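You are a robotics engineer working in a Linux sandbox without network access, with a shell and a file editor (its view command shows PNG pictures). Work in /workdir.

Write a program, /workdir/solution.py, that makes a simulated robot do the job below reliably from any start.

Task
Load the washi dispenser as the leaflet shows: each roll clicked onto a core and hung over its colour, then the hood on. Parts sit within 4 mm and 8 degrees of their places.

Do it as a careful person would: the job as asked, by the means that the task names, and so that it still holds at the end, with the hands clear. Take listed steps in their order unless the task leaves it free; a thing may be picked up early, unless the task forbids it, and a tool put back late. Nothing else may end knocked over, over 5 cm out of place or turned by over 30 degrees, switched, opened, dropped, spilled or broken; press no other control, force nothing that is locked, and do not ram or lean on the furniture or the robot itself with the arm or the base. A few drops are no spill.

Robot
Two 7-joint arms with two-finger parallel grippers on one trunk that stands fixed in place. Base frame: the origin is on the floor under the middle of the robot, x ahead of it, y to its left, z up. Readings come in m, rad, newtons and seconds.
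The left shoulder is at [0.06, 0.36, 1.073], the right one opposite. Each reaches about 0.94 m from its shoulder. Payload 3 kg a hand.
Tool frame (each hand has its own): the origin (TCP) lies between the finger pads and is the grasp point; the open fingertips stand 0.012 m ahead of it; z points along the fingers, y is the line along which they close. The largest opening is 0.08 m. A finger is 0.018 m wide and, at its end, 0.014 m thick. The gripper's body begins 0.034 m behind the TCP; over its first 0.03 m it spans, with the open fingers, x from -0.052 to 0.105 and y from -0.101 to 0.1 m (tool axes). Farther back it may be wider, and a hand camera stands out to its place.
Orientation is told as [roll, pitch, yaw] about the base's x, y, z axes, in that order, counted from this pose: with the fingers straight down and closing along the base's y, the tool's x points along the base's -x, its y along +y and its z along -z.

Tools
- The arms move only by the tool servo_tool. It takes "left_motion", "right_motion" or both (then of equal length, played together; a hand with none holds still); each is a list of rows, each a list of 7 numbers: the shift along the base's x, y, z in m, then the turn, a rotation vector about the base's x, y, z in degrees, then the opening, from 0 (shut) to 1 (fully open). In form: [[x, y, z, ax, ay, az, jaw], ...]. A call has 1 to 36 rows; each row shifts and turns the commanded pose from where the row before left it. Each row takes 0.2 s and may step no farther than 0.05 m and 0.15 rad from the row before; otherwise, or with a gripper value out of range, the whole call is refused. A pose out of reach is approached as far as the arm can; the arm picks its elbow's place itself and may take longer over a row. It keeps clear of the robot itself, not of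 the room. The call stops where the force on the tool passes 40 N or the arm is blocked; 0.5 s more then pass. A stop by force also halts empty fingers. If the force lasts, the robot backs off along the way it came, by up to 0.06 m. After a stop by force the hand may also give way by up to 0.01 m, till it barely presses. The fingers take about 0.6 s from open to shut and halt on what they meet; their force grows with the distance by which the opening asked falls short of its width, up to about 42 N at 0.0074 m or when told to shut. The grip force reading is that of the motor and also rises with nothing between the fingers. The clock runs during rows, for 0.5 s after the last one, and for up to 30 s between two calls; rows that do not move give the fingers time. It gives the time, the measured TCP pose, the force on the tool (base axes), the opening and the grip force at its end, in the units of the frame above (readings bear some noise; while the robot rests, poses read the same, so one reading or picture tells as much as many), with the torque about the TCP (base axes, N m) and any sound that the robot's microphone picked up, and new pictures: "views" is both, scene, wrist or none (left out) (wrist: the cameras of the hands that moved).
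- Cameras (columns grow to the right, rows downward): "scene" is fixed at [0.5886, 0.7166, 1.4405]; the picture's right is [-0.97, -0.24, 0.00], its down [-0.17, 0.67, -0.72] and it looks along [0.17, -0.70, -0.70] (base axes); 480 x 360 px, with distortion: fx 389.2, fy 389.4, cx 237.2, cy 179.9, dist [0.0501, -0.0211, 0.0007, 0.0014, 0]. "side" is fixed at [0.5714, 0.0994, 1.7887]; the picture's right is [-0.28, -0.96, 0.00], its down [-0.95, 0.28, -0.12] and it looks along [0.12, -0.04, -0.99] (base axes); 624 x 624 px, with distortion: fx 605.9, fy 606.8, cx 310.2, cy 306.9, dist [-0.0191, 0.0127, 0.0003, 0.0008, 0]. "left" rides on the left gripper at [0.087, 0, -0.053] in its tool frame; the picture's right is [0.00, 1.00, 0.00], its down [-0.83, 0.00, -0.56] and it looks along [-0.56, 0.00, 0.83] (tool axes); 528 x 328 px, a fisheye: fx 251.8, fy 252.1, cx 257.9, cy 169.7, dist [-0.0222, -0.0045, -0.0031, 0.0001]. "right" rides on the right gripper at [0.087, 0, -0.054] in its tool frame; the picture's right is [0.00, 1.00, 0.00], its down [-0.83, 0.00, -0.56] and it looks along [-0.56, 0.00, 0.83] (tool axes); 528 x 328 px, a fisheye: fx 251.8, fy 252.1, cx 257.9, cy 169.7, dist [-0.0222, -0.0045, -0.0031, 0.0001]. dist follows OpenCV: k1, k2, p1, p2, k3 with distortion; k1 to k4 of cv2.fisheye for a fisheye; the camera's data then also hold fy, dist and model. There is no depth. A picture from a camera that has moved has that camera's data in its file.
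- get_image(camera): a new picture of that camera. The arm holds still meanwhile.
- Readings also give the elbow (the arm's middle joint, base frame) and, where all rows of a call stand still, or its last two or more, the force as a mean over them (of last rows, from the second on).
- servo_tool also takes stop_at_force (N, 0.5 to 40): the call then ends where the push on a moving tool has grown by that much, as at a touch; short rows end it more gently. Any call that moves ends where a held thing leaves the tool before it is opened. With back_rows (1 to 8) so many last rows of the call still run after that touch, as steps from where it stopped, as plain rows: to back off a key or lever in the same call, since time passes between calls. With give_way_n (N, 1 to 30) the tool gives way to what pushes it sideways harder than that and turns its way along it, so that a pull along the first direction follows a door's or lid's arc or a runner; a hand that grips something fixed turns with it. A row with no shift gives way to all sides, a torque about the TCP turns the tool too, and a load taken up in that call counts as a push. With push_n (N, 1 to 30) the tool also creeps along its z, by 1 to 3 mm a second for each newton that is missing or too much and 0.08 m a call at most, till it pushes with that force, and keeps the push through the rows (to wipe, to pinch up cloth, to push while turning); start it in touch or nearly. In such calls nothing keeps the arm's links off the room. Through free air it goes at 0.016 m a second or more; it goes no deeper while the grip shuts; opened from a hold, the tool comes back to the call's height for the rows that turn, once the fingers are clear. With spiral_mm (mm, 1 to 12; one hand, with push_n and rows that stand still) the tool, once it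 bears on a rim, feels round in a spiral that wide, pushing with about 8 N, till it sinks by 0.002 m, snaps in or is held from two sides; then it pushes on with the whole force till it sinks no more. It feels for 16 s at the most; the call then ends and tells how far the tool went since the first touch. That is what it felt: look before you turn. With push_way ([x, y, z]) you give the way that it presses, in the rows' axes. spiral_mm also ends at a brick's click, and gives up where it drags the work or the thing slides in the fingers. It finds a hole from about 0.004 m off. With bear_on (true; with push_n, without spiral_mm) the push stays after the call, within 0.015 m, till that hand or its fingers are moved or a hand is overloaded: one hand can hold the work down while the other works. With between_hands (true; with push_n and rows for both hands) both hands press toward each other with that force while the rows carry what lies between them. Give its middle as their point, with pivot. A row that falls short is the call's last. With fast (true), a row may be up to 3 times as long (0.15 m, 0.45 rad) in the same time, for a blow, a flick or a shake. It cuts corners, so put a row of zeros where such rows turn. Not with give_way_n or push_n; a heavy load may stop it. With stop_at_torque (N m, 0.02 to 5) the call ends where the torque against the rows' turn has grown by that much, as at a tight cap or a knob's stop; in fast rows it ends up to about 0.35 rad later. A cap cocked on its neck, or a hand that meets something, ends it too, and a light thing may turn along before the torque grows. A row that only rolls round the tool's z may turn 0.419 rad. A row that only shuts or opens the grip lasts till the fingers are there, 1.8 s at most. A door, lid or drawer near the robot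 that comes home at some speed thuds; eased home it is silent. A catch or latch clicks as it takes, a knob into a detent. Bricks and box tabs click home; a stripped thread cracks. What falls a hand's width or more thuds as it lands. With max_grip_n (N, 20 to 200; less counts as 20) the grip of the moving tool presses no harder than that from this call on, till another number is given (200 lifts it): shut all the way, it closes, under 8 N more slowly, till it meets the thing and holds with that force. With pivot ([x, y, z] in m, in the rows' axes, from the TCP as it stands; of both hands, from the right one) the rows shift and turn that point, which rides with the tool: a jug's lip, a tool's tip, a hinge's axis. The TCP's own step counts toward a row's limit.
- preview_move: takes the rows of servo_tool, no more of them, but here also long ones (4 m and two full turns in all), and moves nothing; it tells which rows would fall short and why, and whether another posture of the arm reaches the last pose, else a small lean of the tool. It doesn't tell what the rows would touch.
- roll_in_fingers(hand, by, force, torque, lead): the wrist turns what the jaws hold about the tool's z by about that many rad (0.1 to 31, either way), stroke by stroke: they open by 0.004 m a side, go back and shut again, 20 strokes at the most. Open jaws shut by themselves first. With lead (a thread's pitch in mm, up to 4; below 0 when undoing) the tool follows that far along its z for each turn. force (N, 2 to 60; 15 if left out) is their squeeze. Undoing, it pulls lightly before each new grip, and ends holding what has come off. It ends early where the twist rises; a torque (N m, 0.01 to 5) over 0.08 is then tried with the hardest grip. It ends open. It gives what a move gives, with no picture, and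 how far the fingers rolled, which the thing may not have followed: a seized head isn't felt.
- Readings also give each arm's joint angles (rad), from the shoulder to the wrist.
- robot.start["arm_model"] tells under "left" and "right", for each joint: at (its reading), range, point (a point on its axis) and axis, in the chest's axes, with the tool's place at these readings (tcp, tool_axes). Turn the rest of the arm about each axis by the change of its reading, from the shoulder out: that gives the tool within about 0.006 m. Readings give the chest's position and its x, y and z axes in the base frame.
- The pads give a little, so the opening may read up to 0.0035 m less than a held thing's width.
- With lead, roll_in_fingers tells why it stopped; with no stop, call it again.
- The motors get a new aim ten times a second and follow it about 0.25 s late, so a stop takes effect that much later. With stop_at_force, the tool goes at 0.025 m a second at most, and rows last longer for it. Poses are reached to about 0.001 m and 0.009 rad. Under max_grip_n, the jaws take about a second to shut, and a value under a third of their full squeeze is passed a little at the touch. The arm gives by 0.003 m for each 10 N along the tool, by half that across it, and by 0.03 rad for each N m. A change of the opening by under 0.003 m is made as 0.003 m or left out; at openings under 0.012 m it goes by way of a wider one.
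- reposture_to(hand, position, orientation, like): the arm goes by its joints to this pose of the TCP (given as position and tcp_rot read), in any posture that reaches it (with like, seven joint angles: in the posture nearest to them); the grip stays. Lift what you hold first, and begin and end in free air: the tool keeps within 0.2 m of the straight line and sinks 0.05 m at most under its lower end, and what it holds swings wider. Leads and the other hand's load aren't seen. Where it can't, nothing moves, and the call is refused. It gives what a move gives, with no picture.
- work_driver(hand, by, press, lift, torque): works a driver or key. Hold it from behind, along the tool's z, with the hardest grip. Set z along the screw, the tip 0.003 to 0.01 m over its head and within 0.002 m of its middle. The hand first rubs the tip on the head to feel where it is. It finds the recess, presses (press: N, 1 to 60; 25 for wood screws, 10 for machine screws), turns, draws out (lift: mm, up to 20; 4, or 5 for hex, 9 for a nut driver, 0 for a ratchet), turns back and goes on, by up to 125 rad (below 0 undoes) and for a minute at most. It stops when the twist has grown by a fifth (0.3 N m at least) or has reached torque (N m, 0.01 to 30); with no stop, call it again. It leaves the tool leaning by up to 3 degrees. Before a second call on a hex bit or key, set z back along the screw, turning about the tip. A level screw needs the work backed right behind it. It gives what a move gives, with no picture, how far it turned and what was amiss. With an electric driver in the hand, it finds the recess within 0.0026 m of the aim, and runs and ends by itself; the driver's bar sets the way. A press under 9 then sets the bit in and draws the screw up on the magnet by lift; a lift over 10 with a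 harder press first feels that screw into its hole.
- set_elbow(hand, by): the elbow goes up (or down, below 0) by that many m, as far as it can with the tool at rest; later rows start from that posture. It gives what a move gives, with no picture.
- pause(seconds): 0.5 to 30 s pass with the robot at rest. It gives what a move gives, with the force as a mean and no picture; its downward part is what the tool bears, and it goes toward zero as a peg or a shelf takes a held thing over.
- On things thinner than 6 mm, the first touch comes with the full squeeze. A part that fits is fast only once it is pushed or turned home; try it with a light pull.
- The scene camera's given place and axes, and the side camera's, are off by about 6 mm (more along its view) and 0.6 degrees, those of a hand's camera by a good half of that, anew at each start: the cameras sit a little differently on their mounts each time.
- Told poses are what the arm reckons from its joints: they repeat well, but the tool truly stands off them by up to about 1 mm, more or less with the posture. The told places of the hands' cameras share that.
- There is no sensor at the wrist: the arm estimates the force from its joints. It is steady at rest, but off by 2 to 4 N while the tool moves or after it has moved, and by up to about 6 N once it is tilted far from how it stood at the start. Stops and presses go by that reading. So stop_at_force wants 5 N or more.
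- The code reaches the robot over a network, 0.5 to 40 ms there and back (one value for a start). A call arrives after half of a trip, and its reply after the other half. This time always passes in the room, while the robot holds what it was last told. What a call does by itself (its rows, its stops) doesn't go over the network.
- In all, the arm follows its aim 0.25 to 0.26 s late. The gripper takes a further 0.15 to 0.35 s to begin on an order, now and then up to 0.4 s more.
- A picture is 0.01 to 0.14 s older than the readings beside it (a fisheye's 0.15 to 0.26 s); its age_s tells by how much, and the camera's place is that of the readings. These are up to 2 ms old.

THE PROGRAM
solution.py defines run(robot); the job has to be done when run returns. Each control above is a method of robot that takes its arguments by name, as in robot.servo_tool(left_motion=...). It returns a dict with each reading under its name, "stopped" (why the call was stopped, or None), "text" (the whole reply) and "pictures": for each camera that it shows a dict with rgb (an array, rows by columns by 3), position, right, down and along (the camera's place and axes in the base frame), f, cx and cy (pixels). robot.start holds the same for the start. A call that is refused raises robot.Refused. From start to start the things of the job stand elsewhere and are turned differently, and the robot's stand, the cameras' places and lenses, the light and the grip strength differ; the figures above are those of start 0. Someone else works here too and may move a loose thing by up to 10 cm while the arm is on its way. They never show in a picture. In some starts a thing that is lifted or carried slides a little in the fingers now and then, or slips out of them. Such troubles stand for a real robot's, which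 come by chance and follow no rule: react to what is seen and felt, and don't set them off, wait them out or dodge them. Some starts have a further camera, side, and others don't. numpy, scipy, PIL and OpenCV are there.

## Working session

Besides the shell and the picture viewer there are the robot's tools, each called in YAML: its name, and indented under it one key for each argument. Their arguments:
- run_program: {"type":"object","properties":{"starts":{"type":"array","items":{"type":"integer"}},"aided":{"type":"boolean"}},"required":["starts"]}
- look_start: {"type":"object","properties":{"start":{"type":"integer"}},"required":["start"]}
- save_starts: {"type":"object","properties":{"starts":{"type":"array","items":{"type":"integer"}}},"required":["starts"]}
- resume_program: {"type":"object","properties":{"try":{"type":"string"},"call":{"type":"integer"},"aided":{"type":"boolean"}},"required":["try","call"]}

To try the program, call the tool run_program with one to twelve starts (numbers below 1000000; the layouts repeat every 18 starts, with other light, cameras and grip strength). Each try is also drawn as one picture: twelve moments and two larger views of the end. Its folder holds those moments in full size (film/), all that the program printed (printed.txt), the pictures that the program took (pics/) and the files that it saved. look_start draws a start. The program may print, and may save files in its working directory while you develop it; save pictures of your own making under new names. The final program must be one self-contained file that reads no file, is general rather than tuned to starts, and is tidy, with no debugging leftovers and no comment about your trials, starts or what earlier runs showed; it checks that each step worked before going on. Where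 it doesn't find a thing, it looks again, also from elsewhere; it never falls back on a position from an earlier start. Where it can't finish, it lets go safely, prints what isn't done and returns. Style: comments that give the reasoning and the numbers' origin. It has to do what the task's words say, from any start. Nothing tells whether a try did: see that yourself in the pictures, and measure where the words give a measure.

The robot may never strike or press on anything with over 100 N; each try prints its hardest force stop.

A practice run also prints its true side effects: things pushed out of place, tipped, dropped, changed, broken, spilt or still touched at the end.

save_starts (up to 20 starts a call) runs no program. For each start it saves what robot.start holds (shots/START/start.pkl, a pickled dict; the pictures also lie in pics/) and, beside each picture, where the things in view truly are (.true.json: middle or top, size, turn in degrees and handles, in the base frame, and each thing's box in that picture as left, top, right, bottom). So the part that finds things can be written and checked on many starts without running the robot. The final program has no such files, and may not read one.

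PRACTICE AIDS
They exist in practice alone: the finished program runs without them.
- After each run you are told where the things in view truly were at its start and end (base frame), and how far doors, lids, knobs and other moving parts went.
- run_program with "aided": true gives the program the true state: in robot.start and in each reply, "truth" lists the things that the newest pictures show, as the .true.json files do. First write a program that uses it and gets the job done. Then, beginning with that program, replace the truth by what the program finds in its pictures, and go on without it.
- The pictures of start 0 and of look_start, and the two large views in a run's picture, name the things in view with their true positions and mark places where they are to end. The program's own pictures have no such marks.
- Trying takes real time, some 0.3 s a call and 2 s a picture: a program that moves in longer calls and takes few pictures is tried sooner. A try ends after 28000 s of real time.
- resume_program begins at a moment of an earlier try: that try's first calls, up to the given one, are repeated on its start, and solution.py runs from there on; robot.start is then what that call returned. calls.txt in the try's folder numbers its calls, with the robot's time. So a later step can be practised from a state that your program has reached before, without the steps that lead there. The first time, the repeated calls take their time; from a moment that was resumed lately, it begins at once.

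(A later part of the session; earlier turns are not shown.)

```bash
cd /workdir && sed -n 760,1120p solution.py
```

```text
        knob = self.knob(views, self.pose[:3, 3])
        if knob.agreement < 0.3:
            return knob
        guess = shift(knob.pose[:3, 3] - self.pose[:3, 3]) @ self.pose
        others = self.turned(views, guess, grid(span(10, 1), (0,), span(10, 2)), 2 * MM)
        return best_fit(self.parts(), views, [guess, *others], (0.15, 0.15, 0.15, *self.spread[3:]), blocks)

    def in_hand(self, view, held):
        """What lies behind the clear walls has stronger edges than they have, so only three motions are looked for:
        the knob sliding down between the pads or rolling between them, and the hood swinging about them."""
        guess, = scan(KNOB_PARTS, [view], [view.tool @ held], grid((0,), (0,), np.arange(-12, 3) * MM), 1.5 * MM)
        guess = fit(KNOB_PARTS, [view], guess, (0.4, 0.4, 2, 0, 0, 0), reaches=NARROW).pose
        turns = [guess @ spin(held[1, :3], swing) @ spin(Z, yaw) for swing, yaw in grid(span(4, 0.5), span(6, 0.75))]
        others = scan(self.parts(), [view], turns, np.zeros((1, 3)), MM, count=4)
        return best_fit(self.parts(), [view], [guess, *others], (0.6, 0.6, 0.6, 0.4, 0.6, 0.4), reaches=NARROW)

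    @staticmethod
    def outline():
        return grid(span(HOOD_HALF[0], 0.03), span(HOOD_HALF[1], 0.017), (HOOD_FOOT,))

    def blocks(self):
        frame = upright(self.pose[:3, 3], np.degrees(np.arctan2(-self.pose[0, 1], self.pose[1, 1])))
        corners = apply(np.linalg.inv(frame) @ self.pose, box(HOOD_HALF, HOOD_FOOT, HOOD_ROOF))
        low, high = corners.min(axis=0), corners.max(axis=0)
        return [block(frame @ shift((low + high) / 2), *(high - low) / 2),
                block(self.pose, KNOB_R, KNOB_R, KNOB_Z[1], KNOB_R)]

    @staticmethod
    def over_ground(scene, frames, points):
        """Here it is the roof that lies under the fingertips."""
        return apply(np.linalg.inv(frames), points)[..., 2] - HOOD_ROOF, frames[..., :3, 2]

    @staticmethod
    def nearest_like(target, pose):
        return min((target, target @ spin(Z, 180)), key=lambda each: turn_between(each, pose))


class Scene:
    """Where the program believes things to be."""

    def __init__(self):
        self.board = None       # the middle of its top, y toward the cores
        self.posts = []         # the frame that a core has on each post
        self.cores = []         # the frames of the cores that are still free
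        self.dispenser, self.rolls, self.hood = Dispenser(), [Roll(colour) for colour in COLOURS], Hood()
        self.things = [self.dispenser, *self.rolls, self.hood]

    def missing(self):
        return [thing for thing in self.things if thing.pose is None]

    def place(self, thing):
        """Where a roll or the hood is to end. The leaflet shows every flange toward the red end."""
        if thing is self.hood:
            return self.dispenser.pose @ shift((0, 0, PLATE[2] - HOOD_FOOT))
        return self.dispenser.pose @ upright((0, BAY_Y[self.rolls.index(thing)], AXLE_Z), -90, 90)

    def hangs(self, roll):
        """Whether the roll is in its bay, with 1 mm and 2 degrees less than the task allows for what is mismeasured."""
        bay = self.place(roll)
        return distance(roll.pose, bay) < 3 * MM and abs(roll.pose[:3, 2] @ bay[:3, 2]) > np.cos(np.radians(6))

    def update(self, thing, pose):
        thing.pose = pose
        if thing is self.dispenser:
            for carried in self.things:
                if carried.placed:
                    carried.pose = self.place(carried)

    def floor_height(self, points, margin=0.0):
        """The height of the board or the table under the points."""
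        local = (points - self.board[:3, 3]) @ self.board[:3, :2]
        return self.board[2, 3] - BOARD_THICK * np.any(np.abs(local) > np.add(BOARD_HALF, margin), axis=-1)

    def floor(self):
        return [block(self.board, *BOARD_HALF, 0), block(self.board, 2, 2, -BOARD_THICK)]

    def room(self):
        """Fences: the table ends at a wall 0.24 m right of the board, and the leaflet leans back behind the board."""
        fences = [block(self.board @ shift((0, -BOARD_HALF[1] - 0.235 - 1, 0)), 2, 1, 2)]
        for top in np.arange(1, 5) * 0.065:     # four steps up the leaflet, which goes back by half its height
            fences.append(block(self.board @ shift((BOARD_HALF[0] + 0.07 + top / 2 + 0.5, 0, 0)), 0.5, 0.35, top))
        return fences

    def standing(self, *without):
        """What is known to stand on board and table."""
        blocks = [block(post, POST_R, POST_R, POST_TOP - SEAT_Z, POST_R) for post in self.posts]
        for core in self.cores:
            blocks += [block(core, FLANGE_R, FLANGE_R, HUB_TOP, FLANGE_R), block(core, 7 * MM, 7 * MM, PIN_Z)]
        for thing in self.things:
            if thing.pose is not None and thing not in without:
                blocks += thing.blocks()
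        return blocks

    def blocks(self, *without):
        """What the hands must clear. While a thing is missing it may stand anywhere, as tall as the hood when on."""
        if self.missing():
            return [block(self.board, 1, 1, KNOB_Z[1] - HOOD_FOOT + PLATE[2])]
        return self.standing(*without)

    def screens(self, thing):
        """What may hide the thing from the cameras."""
        if thing is self.hood:
            return []       # it is taller than all else, and a wall hidden here and there does no harm
        if thing is self.dispenser and thing.pose is not None:
            return self.standing(thing, self.hood) + [thing.uprights(thing.pose)]
        return self.standing(thing, self.hood)

    def free_spots(self, thing, near, room):
        """(cost, position) of spots on the board with that much room around them; the nearer, the cheaper."""
        spots = apply(self.board, grid(span(0.12, 0.02), span(0.32, 0.02), (0,)))
        gap = clearance(spots[:, None], self.blocks(thing))
        cost = np.linalg.norm(spots[:, :2] - near[:2], axis=1) / 0.1 + shortfall(gap, room + 25 * MM, room)
        return [(each, spot) for each, spot in zip(cost, spots) if np.isfinite(each)]


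# ---------------------------------------------------------------------------------------------------------------------
# Choosing grips and ways
# ---------------------------------------------------------------------------------------------------------------------
TURNS = np.arange(-180, 180, 10)        # the hand's turn about the axis of what it takes
HOVER = 55 * MM                         # from this far over a grip the camera has the thing in its middle
LEAST_GAP = 2.5 * MM                    # around the fingers: the tool is 1 mm off at most, a measured place 1.5 mm
# A resting hand stays high and near its shoulder, so that the other arm can reach across under it.
PARKED = {"left": shift((0.30, 0.36, 1.30)) @ DOWN, "right": shift((0.30, -0.36, 1.30)) @ DOWN}


@dataclass
class Hold:
    """A kind of grip. The hand may turn about the thing's axis, and lean from it about the tool's `hinge` axis."""
    leans: dict                     # each angle allowed, with its cost
    width: float = 2 * ROLL_R       # of what is between the pads
    opening: float = 64 * MM        # on the way in and out: 10 mm to spare on either side
    # How far short of the thing's origin the TCP may stay. Gripped much farther out, a roll squirts from the pads.
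    back: tuple = (3 * MM, 15 * MM)
    hinge: tuple = (0, 1, 0)
    spare: float = LEAST_GAP        # under the fingertips
    stand: object = None            # for a roll that leans: gives the standing pose that the grip is laid out for

    def frame(self, pose):
        return self.stand(pose) if self.stand else pose


def finger_points(opening):
    """Points on both fingers in the tool frame: 18 mm wide, 14 mm thick at the tip and thicker toward the hand."""
    x, side, outer, z = grid((-9, 0, 9), (-1, 1), (0, 1), (12, 0, -12, -24)).T
    return np.stack([x * MM, side * (opening / 2 + outer * (17 - z / 4) * MM), z * MM], axis=1)


def hand_points():
    """Points on the rest of the hand in the tool frame: its body, the box on its back, the camera and the wrist."""
    across = np.linspace(-104, 104, 15)
    camera = [(x, y, z) for x, z in ((94, -49), (111, -71), (92, -84), (75, -61), (55, -78)) for y in (-15, 0, 15)]
    return np.vstack([grid((-20, 0, 20), across, (-35,)), grid((-28, 28), across[::2], (-70,)),
                      grid((-30, -52), (-20, 0, 20), (-45, -81)), camera, drum(45, -108, count=12)]) * MM


HAND = hand_points()


def shortfall(value, good, least):
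    """A cost that is 0 from `good` on, 1 at `least` and endless below that."""
    return np.where(value < least, np.inf, (np.maximum(good - value, 0) / (good - least)) ** 2)


@dataclass
class Plan:
    """How one arm takes a thing and where it sets it down."""
    arm: Arm
    hold: Hold
    cost: float
    grip: np.ndarray        # the tool in the thing's frame
    target: np.ndarray      # where the thing goes
    take: np.ndarray        # the tool as it takes the thing ...
    put: np.ndarray         # ... and as it lets go
    q: np.ndarray           # the posture for `take`
    via: tuple = ()         # points over which the way bends
    height: float = 0.0     # of the tool while it carries

    def stops(self):
        """The corners of the way from taking to letting go. The hand turns evenly along it."""
        points = np.array([self.take[:3, 3], *self.via, self.put[:3, 3]])
        points[:, 2] = self.height
        gone = np.append(0, np.cumsum(np.linalg.norm(np.diff(points, axis=0), axis=1) + 1e-9))
        corners = blend(self.take, self.put, gone / gone[-1])
        corners[:, :3, 3] = points
        return [*corners, self.put]


class Planner:
    """Rates grips by the room that hand and arm have, and by how far the joints are from their limits."""

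    def __init__(self, arms, scene):
        self.arms, self.scene = arms, scene
        # One arm works at a time, so each has to clear the other only where that one is parked.
        self.parked = {arm: arm.chain.solve(PARKED[arm.side][None])[0][0] for arm in arms}
        self.failed = {arm: [] for arm in arms}     # tool poses where something went wrong, so that others are tried

    def other(self, arm):
        return self.arms[1 - self.arms.index(arm)]

    def arm_clearance(self, arm, q):
        middles, radii = arm.chain.spheres(q)
        other = self.other(arm)
        others, other_radii = other.chain.spheres(self.parked[other][None])
        between = np.linalg.norm(middles[:, :, None] - others[0], axis=3) - radii[:, None] - other_radii
        # The hand's own points are finer than its balls, so only the arm above it is held against the room.
        # The balls have 20 mm or more to spare, which is given up near things whose place is known so much better.
        room = clearance(middles[:, :7, None], self.scene.room())
        things = clearance(middles[:, :7, None], self.scene.blocks() + self.scene.floor()) + 20 * MM
        return np.minimum(between.min(axis=(1, 2)), (np.minimum(room, things) - radii[:7]).min(axis=1))

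    def hand_clearance(self, tools, opening):
        points = apply(tools, np.vstack([HAND, finger_points(opening)]))
        return clearance(points, self.scene.blocks() + self.scene.floor() + self.scene.room())

    def backed_off(self, tools, thing, frames, hold):
        """The tool poses drawn back along the fingers until the tips, as they shut, clear whatever lies under them."""
        tips = np.vstack([finger_points(opening) for opening in (hold.opening, hold.width)])
        tips = apply(tools, tips[tips[:, 2] > 10 * MM])
        heights, up = thing.over_ground(self.scene, frames, tips)
        tools = np.array(tools)
        along = tools[..., :3, 2]
        back = (hold.spare - heights.min(axis=-1)) / np.maximum(-np.sum(along * up, axis=-1), 0.3)
        tools[..., :3, 3] -= along * np.maximum(back, hold.back[0])[..., None]
        return tools

    def rate(self, arm, thing, frames, hold):
        """Cost, posture and tool pose (frames x leans x turns) of every way to hold `thing` at each of the frames."""
        grips = np.array([[spin(Z, turn) @ spin(hold.hinge, lean) @ DOWN for turn in TURNS] for lean in hold.leans])
        frames = np.asarray(frames)[:, None, None]
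        tools = self.backed_off(frames @ grips, thing, frames, hold)
        # Past 56 degrees from straight down the hand meets the board; the jaws stay about level so both tips clear.
        slant = np.abs(90 - angle(tools[..., :3, 1], Z))
        cost = np.where((angle(tools[..., :3, 2], -Z) < 56) & (slant < 21), 0.06 * slant, np.inf)
        cost += np.array(list(hold.leans.values()))[:, None]
        back = distance(tools, frames)
        cost += np.where(back < hold.back[1], 0.1 * (back ** 2 - hold.back[0] ** 2) / (4 * MM) ** 2, np.inf)
        cost += thing.turn_cost * np.sin(np.radians(TURNS)) ** 2
        # Once may be chance; a grip like one that has failed three times is given up.
        failures = sum((distance(tools, failed) < 15 * MM) & (turn_between(tools, failed) < 18)
                       for failed in self.failed[arm])
        cost += np.where(failures < 3, 3 * failures, np.inf)

        live = np.isfinite(cost)
        hand, fingers = apply(tools[live], HAND), apply(tools[live], finger_points(hold.opening))
        blocks = self.scene.blocks(thing)
        gap = np.minimum(clearance(fingers + (LEAST_GAP - hold.spare) * Z, blocks),
                         clearance(hand, blocks + self.scene.floor()))
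        cost[live] += 5 * shortfall(gap, 14 * MM, LEAST_GAP)
        cost[live] += 3 * shortfall(clearance(np.hstack([hand, fingers]), self.scene.room()), 50 * MM, 0)

        live = np.isfinite(cost)
        q = np.zeros(cost.shape + (7,))
        if live.any():
            q[live], margin = arm.chain.solve(tools[live])
            cost[live] += 3 * shortfall(margin, 0.35, 0.06) + 3 * shortfall(self.arm_clearance(arm, q[live]), 0.04, 0)
            cost += 0.1 * (q[..., 6] + 0.5) ** 2        # of equal grips, the one that leaves the wrist mid-range
        return cost, q, tools

    def ease(self, thing, frames, hold, arms=None):
        """For each frame, the cost of the best way to hold the thing there."""
        return np.min([self.rate(arm, thing, frames, hold)[0].min(axis=(1, 2)) for arm in arms or self.arms], axis=0)

    def plan(self, thing, hold, targets, then=None):
        """The best way to bring the thing to one of the targets, given as (cost, frame), or None.

        `then` gives the cost of the next step for some frames.
        """
        targets = sorted(targets, key=lambda target: target[0])
        start = hold.frame(thing.pose)
        takes = {arm: self.rate(arm, thing, [start], hold) for arm in self.arms}
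        # A round thing can be set down at any turn about its axis; the hood only one way round or the other.
        mismatch = np.where((TURNS[:, None] - TURNS) % thing.symmetry == 0, 0, np.inf)
        cheapest = min(cost.min() for cost, _, _ in takes.values())
        best = None
        for first in range(0, len(targets), 12):
            prior, frames = map(np.array, zip(*targets[first:first + 12]))
            if np.isinf(cheapest) or best and best.cost < cheapest + prior[0] + 2:
                break
            prior = prior + (then(frames) if then else 0)
            for arm, (take_cost, take_q, take) in takes.items():
                usable = np.isfinite(take_cost[0]).any(axis=1)
                if not usable.any():
                    continue
                take_cost, take_q, take = take_cost[0, usable], take_q[0, usable], take[0, usable]
                same = replace(hold, leans={lean: 0 for lean in np.array(list(hold.leans))[usable]})
                put_cost, put_q, put = self.rate(arm, thing, frames, same)
                effort = np.linalg.norm(take_q[None, :, :, None] - put_q[:, :, None], axis=-1)
                cost = prior[:, None, None, None] + take_cost[..., None] + put_cost[:, :, None] + mismatch
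                cost += 0.3 * effort
                for f, lean, a, b in zip(*np.unravel_index(np.argsort(cost, axis=None)[:25], cost.shape)):
                    if cost[f, lean, a, b] >= (best.cost if best else np.inf):
                        break
                    grip = np.linalg.inv(start) @ take[lean, a]
                    plan = Plan(arm, hold, cost[f, lean, a, b], grip, frames[f], take[lean, a],
                                frames[f] @ spin(Z, TURNS[b] - TURNS[a]) @ grip, take_q[lean, a])
                    if self.set_way(plan, thing):
                        best = plan
        return best

    def set_way(self, plan, thing):
        """Finds a way past dispenser and hood rather than over them: on those, a roll that falls can get caught."""
        if turn_between(plan.take, plan.put) > 165:
            return False        # near a half turn, a small correction would send the wrist round the other way
        dispenser, hood = self.scene.dispenser, self.scene.hood
        traps = [dispenser.uprights(dispenser.pose), *(() if thing is hood else hood.blocks())]
        berth = ROLL_R + 16 * MM        # a roll falls for 0.1 s, and goes on by 15 mm meanwhile

        def cost(via):
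            """The way's length; where it runs over a trap it counts sixfold."""
            points = np.array([plan.take[:3, 3], *via, plan.put[:3, 3]]) * (1, 1, 0)
            over = clearance(np.linspace(points[:-1], points[1:], 40)[..., None, :], traps) < berth
            return np.linalg.norm(np.diff(points, axis=0), axis=1) @ (1 + 5 * over.mean(axis=0))

        corners = apply(dispenser.pose, box(np.add(PLATE[:2], berth), 0))
        detours = sorted((via for count in (1, 2) for via in permutations(corners, count)), key=cost)
        for plan.via in [via for via in detours[:3] if cost(via) < cost(()) - 20 * MM] + [()]:
            if self.set_height(plan, thing):
                return True
        return False

    def set_height(self, plan, thing):
        """Finds the lowest height at which the thing can be carried, since a fall from low down does least harm."""
        points = np.vstack([HAND, finger_points(plan.hold.opening), apply(np.linalg.inv(plan.grip), thing.outline())])
        lowest = max(plan.take[2, 3] + 25 * MM, plan.put[2, 3] + thing.hover)
        for plan.height in lowest + np.arange(0, 0.13, 0.01):
            stops = plan.stops()
            across = apply(way(stops[0], stops[1:-1], step=15 * MM), points)
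            if clearance(across, self.scene.blocks(thing) + self.scene.floor()).min() > 10 * MM:
                return (clearance(across, self.scene.room()).min() > 0
                        and self.can_follow(plan.arm, plan.q, way(plan.take, stops, step=0.08), 0.04))
        return False

    def can_follow(self, arm, q, path, least_margin):
        postures, margin = arm.chain.follow(q, path)
        return margin > least_margin and self.arm_clearance(arm, postures).min() > 0

    def free_way(self, arm, goal, q_goal, onward=()):
        """Stops on which the empty hand gets to the goal by plain rows and can go on from there, or None."""
        points = np.vstack([HAND, finger_points(arm.opening)])
        lowest = max(arm.aim[2, 3], goal[2, 3])
        for height in lowest + np.arange(0, 0.13, 0.02):
            stops = [raised(pose, height - pose[2, 3]) for pose in (arm.aim, goal)] + [goal]
            across = apply(way(stops[0], stops[1:2], step=20 * MM), points)
            if clearance(across, self.scene.blocks() + self.scene.floor()).min() > 15 * MM:
                path = way(arm.aim, stops, step=0.08)
                postures, _ = arm.chain.follow(arm.q, path)
                # Plain rows let the elbow wander; half a radian off the planned posture is where it is put right.
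                if (np.abs(postures[-1] - q_goal).max() < 0.5 and clearance(across, self.scene.room()).min() > 0
                        and self.can_follow(arm, arm.q, np.concatenate([path, way(goal, onward, step=0.08)]), 0.1)):
                    return stops
                return None
        return None

    def viewpoint(self, arm, point, yaw, lean, reach):
        """A tool pose and posture whose camera looks at the point from `reach` away, or from as near as can be."""
        tool = spin(Z, yaw) @ spin(Y, lean) @ DOWN
        camera = tool @ arm.mount
        tool = shift(point - reach * camera[:3, 2] - camera[:3, 3]) @ tool
        shifts = grid(np.arange(-0.24, 0.121, 0.03), np.arange(-0.15, 0.151, 0.05), (0, 0.03, 0.06))
        tools = np.array([shift(each) @ tool for each in shifts])
        q, margin = arm.chain.solve(tools)
```

```bash
cd /workdir && sed -n 1120,1420p solution.py
```

```text
        q, margin = arm.chain.solve(tools)
        gap = self.hand_clearance(tools, FULL_OPENING)
        cost = (np.linalg.norm(shifts, axis=1) / 0.05 + shortfall(margin, 0.3, 0.1) + shortfall(gap, 0.03, 0.018)
                + shortfall(self.arm_clearance(arm, q), 0.04, 0.01))
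        best = np.argmin(cost)
        return cost[best], tools[best], q[best]


# ---------------------------------------------------------------------------------------------------------------------
# Finding the things
# ---------------------------------------------------------------------------------------------------------------------
def nearest(views, point, count=3):
    """The views that show the point largest."""
    ring = drum(15 * MM, 0, count=6) + point
    return sorted((view for view in views if view.shows(ring).mean() > 0.6), key=lambda view: view.scale(point))[:count]


class Eyes:
    """Keeps the scene up to date from the hand cameras' pictures."""

    def __init__(self, robot, arms, scene):
        self.robot, self.arms, self.scene = robot, arms, scene

    def view(self, arm):
        picture = self.robot.get_image(camera=arm.side)["pictures"][arm.side]
        if arm.mount is None:
            told = shift(picture["position"])
            axes = np.transpose([picture["right"], picture["down"], picture["along"]])
            told[:3, :3] = Rotation.from_matrix(axes).as_matrix()
            arm.mount = np.linalg.inv(arm.pose) @ told
        return View(arm, picture)

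    # -- once, at the start ---------------------------------------------------------------------------------------

    def find_board(self, views):
        """The board is the rectangle of its size that has wood all round it. Its colour sets the white balance."""
        # Tried are all places on a table between 0.66 and 0.84 m high where the arms could work.
        shifts = grid(span(0.27, 0.012), span(0.24, 0.012), span(0.09, 0.03))
        pose, = scan(BOARD_PARTS, views, [shift((0.6, 0.0, 0.75))], shifts, 14 * MM)
        turns = [pose @ spin(Z, yaw) for yaw in span(12, 1.5)]
        pose, = scan(BOARD_PARTS, views, turns, grid(*[span(0.02, 0.005)] * 3), 7 * MM)
        points = apply(pose, grid(span(0.9 * BOARD_HALF[0], 0.01), span(0.9 * BOARD_HALF[1], 0.01), (0,)))
        if not all(view.shows(points).any() for view in views):
            return False
        for view in views:
            seen = np.median(view.read(view.rgb, view.project(points[view.shows(points)])[None])[0], axis=0)
            view.arm.gains = np.float32(np.exp(np.insert(CHROMA["board"], 1, 0)) * seen[1] / seen)
            view.balance()
        found = fit(BOARD_PARTS, views, pose, (10, 10, 10, 0, 0, 2))
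        self.scene.board = found.pose
        return found.agreement > 0.3

    def gauge(self, view):
        """The dispenser's edges in one view, or None. Each view gets its own fit, as the camera may be 6 mm off."""
        dispenser = self.scene.dispenser
        shifts = grid(span(0.016, 0.002), span(0.016, 0.002), (0,))
        pose, = scan(dispenser.parts(), [view], [dispenser.pose], shifts, 2.5 * MM)
        found = fit(dispenser.parts(), [view], pose, (3, 3, 5, 1, 1, 2), [dispenser.uprights(pose)])
        if found.agreement > 0.4 and found.sight > 0.3:
            return find_edges(dispenser.parts(), view, found.pose, 1.5, [dispenser.uprights(found.pose)])
        return None

    def calibrate(self, edges, overview):
        """Finds how the cameras truly sit: only with the true mounts do all views of the dispenser agree on its pose.

        Returns False if they can't be made to agree, as when the dispenser was moved between them.
        """
        guess, told = self.scene.dispenser.pose, [arm.mount for arm in self.arms]
        # The spreads of the dispenser's pose, of each mount and of the tool's pose in each view, by the robot's notes.
        spreads = [(5, 5, 5, 0, 0, 2)] + [(3, 3, 3, 0.4, 0.4, 0.4)] * 2
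        spreads += [(0.4, 0.4, 0.4, 0.08, 0.08, 0.08)] * len(edges)
        spreads = np.multiply(spreads, (MM, MM, MM, 1, 1, 1))

        def poses(values):
            changes = [nudge(each) for each in values.reshape(-1, 6) * spreads]
            return guess @ changes[0], dict(zip(self.arms, np.matmul(told, changes[1:3]))), changes[3:]

        def misses(values):
            dispenser, mounts, errors = poses(values)
            return np.concatenate([each.misses(dispenser, each.view.tool @ error @ mounts[each.view.arm])
                                   for each, error in zip(edges, errors)])

        values = np.zeros(spreads.size)
        for tolerance in (10, 3, 0.8):
            values = settle(misses, values, tolerance)
        hits = np.split(np.abs(misses(values)) < 1.2, np.cumsum([len(each.points) for each in edges[:-1]]))
        if min(each.mean() for each in hits) < 0.6:
            return False
        self.scene.dispenser.pose, mounts, _ = poses(values)
        for arm in self.arms:
            arm.mount = mounts[arm]
        board = raised(self.scene.board, self.scene.dispenser.pose[2, 3] - self.scene.board[2, 3])
        self.scene.board = fit(BOARD_PARTS, overview, board, (5, 5, 0, 0, 0, 1)).pose
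        return True

    def find_cores(self, views):
        """The frames of the cores that stand on posts."""
        cores = []
        for point in self.patches(views, "white", SEAT_Z + HUB_TOP, FLANGE_R + 2 * MM, 12, on_board=True):
            core = self.core(nearest(views, point), shift(point - HUB_TOP * Z))
            if core is not None and all(distance(core, other) > 2 * FLANGE_R for other in cores):
                cores.append(core)
        return cores

    # -- searching ------------------------------------------------------------------------------------------------

    def patches(self, views, material, height, radius, count, on_board=False):
        """Where, at that height over board or table, the views agree most on a patch of the material of that size."""
        step = 4 * MM
        xs, ys = span(0.3, step), span(0.6, step)
        points = apply(self.scene.board, grid(xs, ys, (0,))).reshape(len(xs), len(ys), 3)
        floor = self.scene.floor_height(points)
        points[..., 2] = floor + height
        votes, weights = 0, 0
        for view in views:
            pixels = view.project(points)
            rays = view.camera[:3, 3] - points
            # Near and steep views count most.
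            weight = view.read(view.clear, pixels) * np.abs(0.3 * rays[..., 2] / np.sum(rays ** 2, axis=-1)) ** 3
            votes, weights = votes + weight * view.read(view.shares[material], pixels), weights + weight
        votes = votes / (weights + 0.01) * (floor == self.scene.board[2, 3] if on_board else 1)
        away = np.hypot(*np.meshgrid(*[span(1.5 * radius, step)] * 2)) / radius
        middle, rim = 1.0 * (away < 1), 1.0 * (abs(away - 1.25) < 0.25)
        votes = cv2.filter2D(votes, -1, middle / middle.sum() - rim / rim.sum())
        tops = (votes == cv2.dilate(votes, np.ones((11, 11)))) & (votes > 0.03)
        tops &= clearance(points[..., None, :], self.scene.room()) > 0      # the leaflet has pictures of everything
        return points[tops][np.argsort(-votes[tops])[:count]]

    def search(self, thing, views, thorough):
        """The likeliest sighting of a missing thing, or None. Unless `thorough`, it must lie as such things do."""
        best = None
        for height in thing.heights if thorough else thing.heights[:1]:
            for point in self.patches(views, thing.material, height, thing.radius, 3, thing is self.scene.dispenser):
                near = nearest(views, point)
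                # With so many poses to try, something always fits one view; so of two views, both must show it.
                guesses = thing.guesses(near, point, thorough) if len(near) >= (len(views) if thorough else 1) else []
                if guesses:
                    found = best_fit(thing.parts(), near, guesses, thing.spread, self.scene.screens(thing))
                    # A dozen points of outline can agree by chance, as with the wood's grain.
                    if found.sight > 0.35 and found.evidence > (best.evidence if best else 12):
                        best = found
                        if best.agreement > thing.sure + 0.15:
                            return best
        return best

    # -- close looks ----------------------------------------------------------------------------------------------

    def confirm(self, thing, views):
        """Measures the thing anew where it should be. If it isn't there, it is missing."""
        found = thing.measure(views, self.scene.screens(thing))
        if found.sight < 0.15:
            return True         # too little of it is in sight to say anything new
        if found.agreement < thing.sure - 0.1:
            thing.lose()
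            return False
        self.scene.update(thing, found.pose)
        return True

    def review(self, view, but):
        """Marks as missing whatever the view should show plainly and doesn't: someone has moved it."""
        for thing in self.scene.things:
            if thing is not but and not thing.placed and view.scale(thing.pose[:3, 3]) < 1.1 * MM:
                found = fit(thing.parts(), [view], thing.pose, thing.spread, self.scene.screens(thing), (4, 2))
                if found.sight > 0.6 and found.agreement < thing.sure - 0.3:
                    thing.lose()

    @staticmethod
    def core(views, guess):
        """The frame of a core that stands on its post within 12 mm of the guess, or None."""
        pose, = scan(CORE_PARTS, views, [guess], grid(span(0.012, 0.002), span(0.012, 0.002), (0,)), 2 * MM)
        found = fit(CORE_PARTS, views, pose, (3, 3, 0.3, 0, 0, 0), reaches=WIDE[1:])
        return found.pose if found.agreement > 0.5 else None


# ---------------------------------------------------------------------------------------------------------------------
# The job
# ---------------------------------------------------------------------------------------------------------------------
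# Angles between the fingers and a thing's axis, and what each costs. A lean buys reach but leaves less pad on the rim.
FROM_ABOVE = Hold({0: 0, -12: 0.6, 12: 0.6, -24: 1.6, 24: 1.6, -33: 3, -45: 6, 45: 6})
ACROSS = Hold({side * lean: cost for side in (-1, 1) for lean, cost in ((90, 0), (80, 1), (100, 1), (70, 3), (110, 3))})
HALF_WAY = Hold({-45: 0, -38: 1, 45: 1.5, 54: 1.5, -54: 1.5, -135: 1, -126: 1.5, 135: 1, 126: 1.5, -90: 3, 90: 3})
EITHER_END = Hold({end + lean: cost for end in (0, 180) for lean, cost in FROM_ABOVE.leans.items()})
BY_KNOB = Hold(FROM_ABOVE.leans, width=20 * MM, opening=46 * MM, back=(0, 8 * MM))
# For a roll that has fallen into a tight place: with the very fingertips.
BY_TIPS = replace(EITHER_END, opening=53 * MM, back=(10 * MM, 15 * MM))
CARRY_STEP = 30 * MM        # 0.15 m/s with something in the hand
HIGH = 0.19                 # over the board: a move by the joints may sink 0.05 m, and the hood on is 0.09 m tall
# Where to aim, try by try, in the dispenser's axes: twice where the picture says, then 2 mm (the play) around that.
SECOND_TRIES = np.array([(0, 0, 0), (0, 0, 0), (2, 0, 0), (-2, 0, 0), (0, 2, 0), (0, -2, 0)]) * MM


def by_faces(roll):
    """The grip on the top of a roll that stands or leans: above its pins, and with 5 mm of pad on it at least."""
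    def tipped_up(pose):
        """The jaws tip it up about its foot. Past a lean of 28 degrees, a finger that clears the uprights has less
        than 3 mm of its face to push on and would ride over the tread."""
        if abs(pose[2, 2]) > np.sin(np.radians(28)):
            return pose
        axis = np.copysign(1, pose[2, 2]) * pose[:3, 2]
        foot = pose[:3, 3] - ROLL_HALF * axis - ROLL_R * unit(Z - axis[2] * axis)
        return aligned(pose, foot + ROLL_HALF * unit(axis * (1, 1, 0)) + ROLL_R * Z, unit(pose[:3, 2] * (1, 1, 0)))

    opening = min(30 * MM + 4 * ROLL_R * abs(roll.pose[2, 2]), FULL_OPENING)      # so that its leaning top fits in
    return Hold({-90: 3, 90: 3}, 16 * MM, opening, back=(19 * MM, 29 * MM), hinge=X, spare=0, stand=tipped_up)


def by_edges(dispenser):
    """The grip on a roll that is hooked on an upright: down beside the row of them, on what sticks out of it."""
    def beside(pose):
        local = np.linalg.inv(dispenser.pose) @ pose
        # It sticks out on the side that its upper face looks to; if it stands, on the side where its middle is.
        side = np.copysign(1, local[0, 2] * local[2, 2] if abs(local[2, 2]) > 0.3 else local[0, 3])
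        # The pads' middle is half a finger's width (9 mm) and a gap of 3 mm from the uprights.
        stand = dispenser.pose @ shift((side * (UPRIGHT[0] + 12 * MM), local[1, 3], PLINTH[2] + ROLL_R))
        if distance(stand, pose) > ROLL_R or abs(local[0, 2]) < 0.5:
            return pose
        return aligned(pose, stand[:3, 3], np.copysign(1, local[0, 2]) * stand[:3, 0])

    return Hold({-90: 3, 90: 3}, opening=56 * MM, stand=beside)


class Dropped(Exception):
    """The hand has lost what it held."""


class Job:
    def __init__(self, robot):
        self.arms = [Arm(robot, "left"), Arm(robot, "right")]
        self.scene = Scene()
        self.eyes = Eyes(robot, self.arms, self.scene)
        self.planner = Planner(self.arms, self.scene)

    def do(self):
        """Takes one step after another, each chosen by how things stand. Without trouble there are about 25."""
        self.survey()
        for _ in range(100):
            waiting = [roll for roll in self.scene.rolls if not roll.placed]
            if self.scene.missing():
                self.find(self.scene.missing()[0])
            elif waiting:
                # They go in the leaflet's order; only a roll that no grip can get at waits for the others to make room.
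                if not (any(self.advance(roll) for roll in waiting) or self.clear_hood_away()):
                    raise Unfinished(f"no grip gets at the {waiting[0].name}")
            elif not self.scene.hood.placed:
                self.cover()
            else:
                return
        raise Unfinished("too many steps went wrong")

    # -- getting about --------------------------------------------------------------------------------------------

    def high(self, pose):
        return raised(pose, max(0, self.scene.board[2, 3] + HIGH - pose[2, 3]))

    def travel(self, arm, goal, q_goal, onward=()):
        """Brings the empty hand to the goal, in a posture from which it can go on through the stops `onward`."""
        self.park(self.planner.other(arm))
        stops = self.planner.free_way(arm, goal, q_goal, onward)
        if stops is not None:
            return arm.move(*stops)
        arm.move(self.high(arm.aim))
        return self.swing(arm, self.high(goal), arm.chain.moved(q_goal, self.high(goal))) and arm.move(goal)

    def swing(self, arm, goal, q_goal, splits=2):
        """Goes by the joints, which takes the tool on a curve. Where that swings out too far, it goes in halves."""
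        postures = np.linspace(arm.q, q_goal, 15)
        tools = arm.chain.forward(postures)[0]
        clear = not splits or self.planner.hand_clearance(tools, arm.opening).min() > 15 * MM
        if clear and arm.reposture(goal, q_goal):
            return True
        middle = shift((arm.aim[:3, 3] + goal[:3, 3]) / 2 - tools[7, :3, 3]) @ tools[7]
        return (splits > 0 and self.swing(arm, middle, arm.chain.moved(postures[7], middle), splits - 1)
                and self.swing(arm, goal, q_goal, splits - 1))

    def park(self, arm):
        if distance(arm.aim, PARKED[arm.side]) > 0.02:
            arm.move(self.high(arm.aim))
            goal = PARKED[arm.side], self.planner.parked[arm]
            if not self.swing(arm, *goal):
                arm.move(*self.planner.free_way(arm, *goal) or [arm.aim])

    def look(self, point, yaw, lean, reach, arms=None):
        """A view of the point from the given side, as a list that is empty if no arm has a pose for it."""
        choices = []
        for arm in arms or self.arms:
            cost, tool, q = self.planner.viewpoint(arm, point, yaw, lean, reach)
            resting = distance(arm.aim, PARKED[arm.side]) < 0.02
            choices.append((cost + resting, arm, tool, q))      # rather the arm that is at work already
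        cost, arm, tool, q = min(choices, key=lambda choice: choice[0])
        return [self.eyes.view(arm)] if np.isfinite(cost) and self.travel(arm, tool, q) else []

    def look_around(self, point, arms=None):
        """Views from two sides, 70 degrees apart, which tell depth as one cannot."""
        return self.look(point, -35, 0, 0.2, arms) + self.look(point, 35, 0, 0.2, arms)

    # -- finding things -------------------------------------------------------------------------------------------

    def survey(self):
        scene = self.scene
        for x, y, z, lean in ((0.5, 0.2, 1.12, 15), (0.45, 0.22, 1.18, 5), (0.58, 0.22, 1.1, 25)):
            for arm, side in zip(self.arms, (1, -1)):
```

```bash
cd /workdir && sed -n 1420,1771p solution.py
```

```text
            for arm, side in zip(self.arms, (1, -1)):
                arm.opening = FULL_OPENING
                arm.move(shift((x, side * y, z)) @ spin(Y, lean) @ DOWN)
            views = self.calibrate([self.eyes.view(arm) for arm in self.arms])
            if views:
                break
            self.withdraw()
        else:
            raise Unfinished("the board with the dispenser was not found")
        self.find_cores(views)
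        for thing in scene.missing():
            found = self.eyes.search(thing, views, thorough=False)
            if found:
                thing.pose = found.pose
                if found.agreement < thing.sure - 0.1:
                    thing.lose()

    def calibrate(self, overview):
        """Shows each camera its half of the table, and the dispenser from all sides. Returns the views, or None."""
        scene = self.scene
        found = self.eyes.find_board(overview) and self.eyes.search(scene.dispenser, overview, thorough=False)
        if not found or found.agreement < 0.3:
            return None
        scene.dispenser.pose = found.pose
        views, edges = [], []
        for arm, side, places in zip(self.arms, (1, -1), ((0.26, 0.04), (-0.38, -0.17))):
            for y in places:
                views += self.look(apply(scene.board, np.array([[0.045, y, 0]]))[0], 0, 15, 0.3, [arm])
            own = []
            for yaw, lean in ((30, 35), (-10, -22), (-70, -10), (-90, 30), (-40, 10), (10, 5), (50, 0)):
                if len(own) < 4:
                    for view in self.look(found.pose[:3, 3], side * yaw, lean, 0.22, [arm]):
                        views.append(view)
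                        own += filter(None, [self.eyes.gauge(view)])
            if len(own) < 3:
                return None
            edges += own
        return views if self.eyes.calibrate(edges, overview) else None

    def find_cores(self, views):
        """Takes more views along the board until they show a core for every roll."""
        cores = self.eyes.find_cores(views)
        for y, yaw in grid((0.24, 0.08, -0.08, -0.24), (0, -50)):
            if len(cores) < len(COLOURS):
                views = views + self.look(apply(self.scene.board, np.array([[0, y, SEAT_Z]]))[0], yaw, 15, 0.24)
                cores = self.eyes.find_cores(views)
        self.scene.cores, self.scene.posts = cores, list(cores)

    def check_posts(self):
        """Looks at every post again, as a core that is still needed may have been overlooked."""
        for post in self.scene.posts:
            views = self.look_around(post[:3, 3])
            if views and self.eyes.core(views, post) is not None:
                self.scene.cores.append(post)
        if not self.scene.cores:
            raise Unfinished("no core is left on the posts")

    def find(self, thing):
        """Looks for a missing thing, first around where it was and then all over the table, until it is sure."""
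        board = self.scene.board
        places = [(point, 0, 0.3) for point in apply(board, grid((0.1, -0.1), (0, -0.22, -0.44, 0.22, 0.44), (0,)))]
        places += [(point, yaw, 0.25) for point, _, _ in places for yaw in (-60, 60)]
        if thing.last is not None:
            places[:0] = [(np.append(thing.last[:2], board[2, 3]), yaw, 0.26) for yaw in (0, -50, 50)]
        for point, yaw, reach in places:
            views = self.look(point, yaw, 15, reach)
            found = views and self.eyes.search(thing, views, thorough=True)
            if found and found.agreement > thing.sure - 0.25:
                # Only close pictures taken after that one count, since the thing may still have been on the move.
                views = self.look_around(found.pose[:3, 3])
                found = views and self.eyes.search(thing, views, thorough=True)
                # They show 150 points of a roll's outline or more; its likeness on leaflet or bay matches 20 at most.
                if found and found.agreement > thing.sure - 0.1 and found.evidence > 35:
                    self.scene.update(thing, found.pose)
                    return
        raise Unfinished(f"the {thing.name} was not found")

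    # -- what every move of a thing shares ------------------------------------------------------------------------

    def pick(self, thing, plan, views):
        """Takes the thing after a last look. Returns False, with the hand empty and clear, if that failed."""
        arm, planned = plan.arm, thing.pose
        hover = raised(plan.take, HOVER)
        arm.opening = plan.hold.opening
        if self.travel(arm, hover, arm.chain.moved(plan.q, hover), [plan.take, *plan.stops()]):
            view = self.eyes.view(arm)
            if self.eyes.confirm(thing, [view, *views]):
                self.eyes.review(view, but=thing)
            # The plan holds as long as the change is within the room that it left around the hand.
            if self.scene.missing() or distance(planned, thing.pose) > 4 * MM:
                return False
            frame = thing.nearest_like(thing.pose, planned)
            if turn_between(frame, planned) > 6:
                return False
            frame = plan.hold.frame(frame)
            take = self.planner.backed_off(frame @ shift(-plan.grip[:3, 3]) @ plan.grip, thing, frame, plan.hold)
            if arm.move(raised(take, 25 * MM)) and not arm.feel(take, 12):
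                arm.jaws(0)
                if abs(arm.width - plan.hold.width) < 6 * MM:
                    plan.take, plan.grip = take, np.linalg.inv(frame) @ arm.pose
                    return True
                self.let_go(plan)
            arm.move(hover)
        self.planner.failed[arm].append(plan.take)
        return False

    @staticmethod
    def let_go(plan):
        """Opens in two stages, so that the thing comes to rest between the pads before they leave it."""
        plan.arm.jaws(np.clip(plan.arm.width + 2 * MM, plan.hold.width, plan.hold.opening))
        plan.arm.jaws(plan.hold.opening)

    @staticmethod
    def check_grip(plan):
        if "left the tool" in (plan.arm.stopped or "") or abs(plan.arm.width - plan.hold.width) > 8 * MM:
            raise Dropped

    def carry(self, plan, *stops):
        arrived = plan.arm.move(*stops, step=CARRY_STEP)
        self.check_grip(plan)
        return arrived

    def lower(self, plan, put, near):
        """Lowers the held thing, by feel from `near` over its place. Returns how far over its place it came to rest."""
        if self.carry(plan, raised(put, near)):
            plan.arm.feel(raised(put, -4 * MM), 6)
            self.check_grip(plan)
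        return plan.arm.pose[2, 3] - put[2, 3]

    def bring(self, thing, plan, aim, near, slack, fasten=None, views=()):
        """Takes the thing, sets it on its target and lets go. Returns whether it got there.

        `aim` finds the target in a view from over it. The thing is there when it comes to rest no more than `slack`
        too high and `fasten`, if given, has worked. Where that fails, the thing goes back to where it came from.
        """
        if not self.pick(thing, plan, views):
            return False
        arm, held = plan.arm, np.linalg.inv(plan.grip)
        axes = self.scene.dispenser.pose[:3, :3]
        done = False
        try:
            stops = [*plan.stops()[:-1], raised(plan.put, thing.hover)]
            for offset in SECOND_TRIES:
                if not self.carry(plan, *stops):
                    break
                view = self.eyes.view(arm)
                if not plan.hold.stand:     # a roll that is only being freed needs no measuring
                    found = thing.in_hand(view, held)
                    if found.agreement > thing.sure - 0.2:
                        held = np.linalg.inv(view.tool) @ found.pose
                target = aim(view)
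                if target is None:
                    break
                put = shift(axes @ offset) @ thing.nearest_like(target, plan.put @ held) @ np.linalg.inv(held)
                if turn_between(put, plan.put) > 20:
                    break       # it has turned in the fingers by more than the plan left room for
                done = self.lower(plan, put, near) < slack and (fasten is None or fasten(arm, put))
                if done:
                    break
                stops = [raised(arm.aim, put[2, 3] + thing.hover - arm.aim[2, 3])]
            if not done:
                self.planner.failed[arm].append(plan.put)
                put = shift(thing.pose[:3, 3] - (plan.take @ held)[:3, 3]) @ plan.take
                stops = arm.aim, *reversed(plan.stops()[1:-1]), put
                self.carry(plan, *(raised(pose, plan.height - pose[2, 3]) for pose in stops))
                self.lower(plan, put, 25 * MM)
            thing.pose = arm.pose @ held
        except Dropped:
            done = False
            thing.lose(arm.pose)
        self.let_go(plan)
        arm.move(raised(arm.aim, HOVER))
        return done

    def set_down(self, thing, plan, views=()):
        # A roll that was gripped standing and is laid flat has the fingertips under it: it is let go where they touch.
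        under = max(0, -clearance(apply(plan.put, finger_points(plan.hold.width)), self.scene.floor()))
        self.bring(thing, plan, lambda view: plan.target, near=12 * MM + under, slack=5 * MM + under, views=views)

    def over_dispenser(self, thing, view):
        """The place of a roll or the hood, from a new measure of the dispenser; None if that has gone."""
        return self.scene.place(thing) if self.eyes.confirm(self.scene.dispenser, [view]) else None

    # -- the rolls ------------------------------------------------------------------------------------------------

    def advance(self, roll):
        """Tries the roll's next step. Returns False, having done nothing, if there is no way to."""
        step, next_hold = (self.toward_bay, HALF_WAY) if roll.cored else (self.toward_core, FROM_ABOVE)
        holds = EITHER_END, BY_TIPS, by_faces(roll), by_edges(self.scene.dispenser)
        return step(roll) or any(self.shift_aside(roll, hold, next_hold) for hold in holds)

    def toward_core(self, roll):
        if not self.scene.cores:
            self.check_posts()
        # The best core is the one that is easiest to take again, and of equals the one with the shortest way.
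        cores = np.array(self.scene.cores)
        costs = self.planner.ease(roll, cores, HALF_WAY) + distance(cores, self.scene.dispenser.pose) / 0.1
        costs[distance(cores, roll.pose) < ROLL_R] = 0      # a roll that has fallen onto a core stays with that one
        for index in np.argsort(costs):
            pressers = [arm for arm in self.arms if self.planner.ease(roll, cores[[index]], FROM_ABOVE, [arm])[0] < 6]
            if not pressers:
                continue
            # A roll that is awkward for the arm that reaches the core is first laid where that arm has it easy.
            if (self.planner.ease(roll, [roll.pose], FROM_ABOVE, pressers)[0] > 4
                    and self.shift_aside(roll, FROM_ABOVE, FROM_ABOVE, pressers)):
                return True
            plan = self.planner.plan(roll, FROM_ABOVE, [(0, cores[index])])
            if plan:
                self.give_core(roll, plan, index)
                return True
        return False

    def shift_aside(self, roll, hold, next_hold, next_arms=None):
        """Sets the roll down on a free spot, if there is one where the next grip is easier."""
        def ease(frames):
            return 2 * self.planner.ease(roll, frames, next_hold, next_arms)

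        if hold.stand:
            rests = [upright(ROLL_R * Z, azimuth, 90) for azimuth in range(0, 360, 90)]
        else:
            lying = spin(X, 180 * (roll.pose[2, 2] < 0 and roll.cored))
            rests = [raised(lying, -apply(lying, roll.outline())[:, 2].min())]
        spots = self.scene.free_spots(roll, roll.pose[:3, 3], 45 * MM)
        targets = [(cost, shift(spot) @ rest) for cost, spot in spots for rest in rests]
        plan = self.planner.plan(roll, hold, targets, ease)
        if plan is None or ease([plan.target])[0] + 2 > ease([roll.pose])[0]:
            return False
        self.set_down(roll, plan)
        return True

    def give_core(self, roll, plan, index):
        """Presses the roll onto the core. It is fast when the click was heard, or when the core came up with it."""
        bare = False

        def aim(view):
            """If the post is bare, the core may be stuck in the roll; lowering the roll tells."""
            nonlocal bare
            core = self.eyes.core([view], plan.target)
            bare = core is None
            return plan.target if bare else core

        def click(arm, put):
            heard = arm.text
            if not arm.stopped:
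                return False        # the roll met nothing
            if arm.pose[2, 3] - put[2, 3] > 5 * MM:     # the catch is 2 mm short of home, so this is the hub's edge
                arm.seek_hole()
                heard = arm.text
                put = raised(arm.pose, put[2, 3] - arm.pose[2, 3])
                if arm.pose[2, 3] - put[2, 3] > 5 * MM:
                    return False
            # Harder and harder, up to just under the 40 N at which the arm stops; it gives 3 mm for each 10 N.
            for force in (23, 28, 33, 37):
                if "snap" not in heard:
                    arm.feel(raised(put, -17 * MM), force)
                    self.check_grip(plan)
                    heard = arm.text
                    arm.play(way(arm.aim, [put]))
            return "snap" in heard or bare

        if self.bring(roll, plan, aim, near=22 * MM, slack=HUB_TOP + ROLL_HALF + 3 * MM, fasten=click):
            roll.cored, roll.last = True, None
        if roll.cored or bare:
            del self.scene.cores[index]

    def toward_bay(self, roll):
        """Hangs the roll; or first stands it on its rim near its bay, if all that costs less than the grip as it is."""
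        bay = self.scene.place(roll)
        if self.scene.hangs(roll):      # it has slipped from the fingers right into its bay
            self.check_hung([roll], self.look_around(bay[:3, 3]))
            return True
        hangers = [arm for arm in self.arms if np.isfinite(self.planner.ease(roll, [bay], ACROSS, [arm])[0])]
        if not hangers:
            return False

        def ease(frames):
            return self.planner.ease(roll, frames, ACROSS, hangers)

        direct, detour = self.planner.plan(roll, ACROSS, [(0, bay)]), None
        worth = ease([roll.pose])[0] if direct else np.inf
        if worth > 4:
            spots = self.scene.free_spots(roll, bay[:3, 3], 40 * MM)
            stands = [(cost + abs(yaw) / 45, shift(spot + ROLL_R * Z) @ spin(Z, yaw) @ shift(-bay[:3, 3]) @ bay)
                      for cost, spot in spots for yaw in range(-135, 181, 45)]
            detours = [self.planner.plan(roll, hold, stands, ease) for hold in (HALF_WAY, by_faces(roll))]
            detour = min(filter(None, detours), key=lambda plan: plan.cost, default=None)
        if detour and detour.cost < worth:
            self.set_down(roll, detour)
        elif direct and self.bring(roll, direct, lambda view: self.over_dispenser(roll, view), 36 * MM, 3 * MM):
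            self.check_hung([roll], [self.eyes.view(direct.arm)])
        return bool(direct or detour)

    def check_hung(self, rolls, views):
        if self.eyes.confirm(self.scene.dispenser, views):
            for roll in rolls:
                roll.placed = self.eyes.confirm(roll, views) and self.scene.hangs(roll)

    # -- the hood -------------------------------------------------------------------------------------------------

    def clear_hood_away(self):
        """Sets the hood down well away from all else, as it may block a fallen roll. Returns False if it can't."""
        scene, hood = self.scene, self.scene.hood
        standing = shift(-scene.board[:3, 3] - HOOD_FOOT * Z) @ scene.board
        spots = scene.free_spots(hood, hood.pose[:3, 3], np.linalg.norm(HOOD_HALF) + 10 * MM)
        plan = self.planner.plan(hood, BY_KNOB, [(cost, shift(spot) @ standing) for cost, spot in spots])
        if plan is None or distance(plan.target, hood.pose) < 0.05:
            return False
        self.set_down(hood, plan, self.look_around(hood.pose[:3, 3] - 0.04 * Z))
        return True

    def cover(self):
        scene, hood = self.scene, self.scene.hood
        # The rolls are checked once more, unless the hood is over them already, but badly, and veils them.
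        if clearance(apply(hood.pose, hood.outline()) * (1, 1, 0), scene.dispenser.blocks()) > 0:
            self.check_hung(scene.rolls, self.look_around(scene.dispenser.pose[:3, 3] + AXLE_Z * Z))
            if scene.missing() or not all(roll.placed for roll in scene.rolls):
                return
        views = self.look_around(hood.pose[:3, 3] - 0.04 * Z)
        if not self.eyes.confirm(hood, views):
            return
        plan = self.planner.plan(hood, BY_KNOB, [(0, scene.place(hood))])
        if plan is None:
            raise Unfinished("no grip gets at the hood")
        # The plinth is 5 mm high, so a hood that stops half of that too high stands on it and not around it.
        if self.bring(hood, plan, lambda view: self.over_dispenser(hood, view), hood.hover, 2.5 * MM, views=views):
            seat = scene.place(hood)[:3, 3]
            knob = hood.knob(self.look_around(seat - 0.02 * Z), seat)
            # With one wall on the plinth the knob would be 2.5 mm too high, and the lean would put it 7 mm aside.
            # Too low it cannot be, though glare on its top may make it look so.
            miss = knob.pose[:3, 3] - seat
            hood.placed = knob.agreement > 0.3 and np.hypot(*miss[:2]) < 4 * MM and miss[2] < 2 * MM

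    # -- the end --------------------------------------------------------------------------------------------------

    def withdraw(self):
        """Sets down what a hand may still hold, and brings both hands clear."""
        for arm in self.arms if self.scene.board is not None else ():
            if arm.opening == 0:
                arm.feel(raised(arm.aim, self.scene.board[2, 3] + 15 * MM - arm.aim[2, 3]), 6)
                arm.jaws(FROM_ABOVE.opening)
            self.park(arm)


def run(robot):
    job = Job(robot)
    try:
        job.do()
    except (Unfinished, robot.Refused) as reason:
        undone = [thing.name for thing in (*job.scene.rolls, job.scene.hood) if not thing.placed]
        print(f"Not finished: {reason}. Not in place: {', '.join(undone)}.")
    finally:
        job.withdraw()
```

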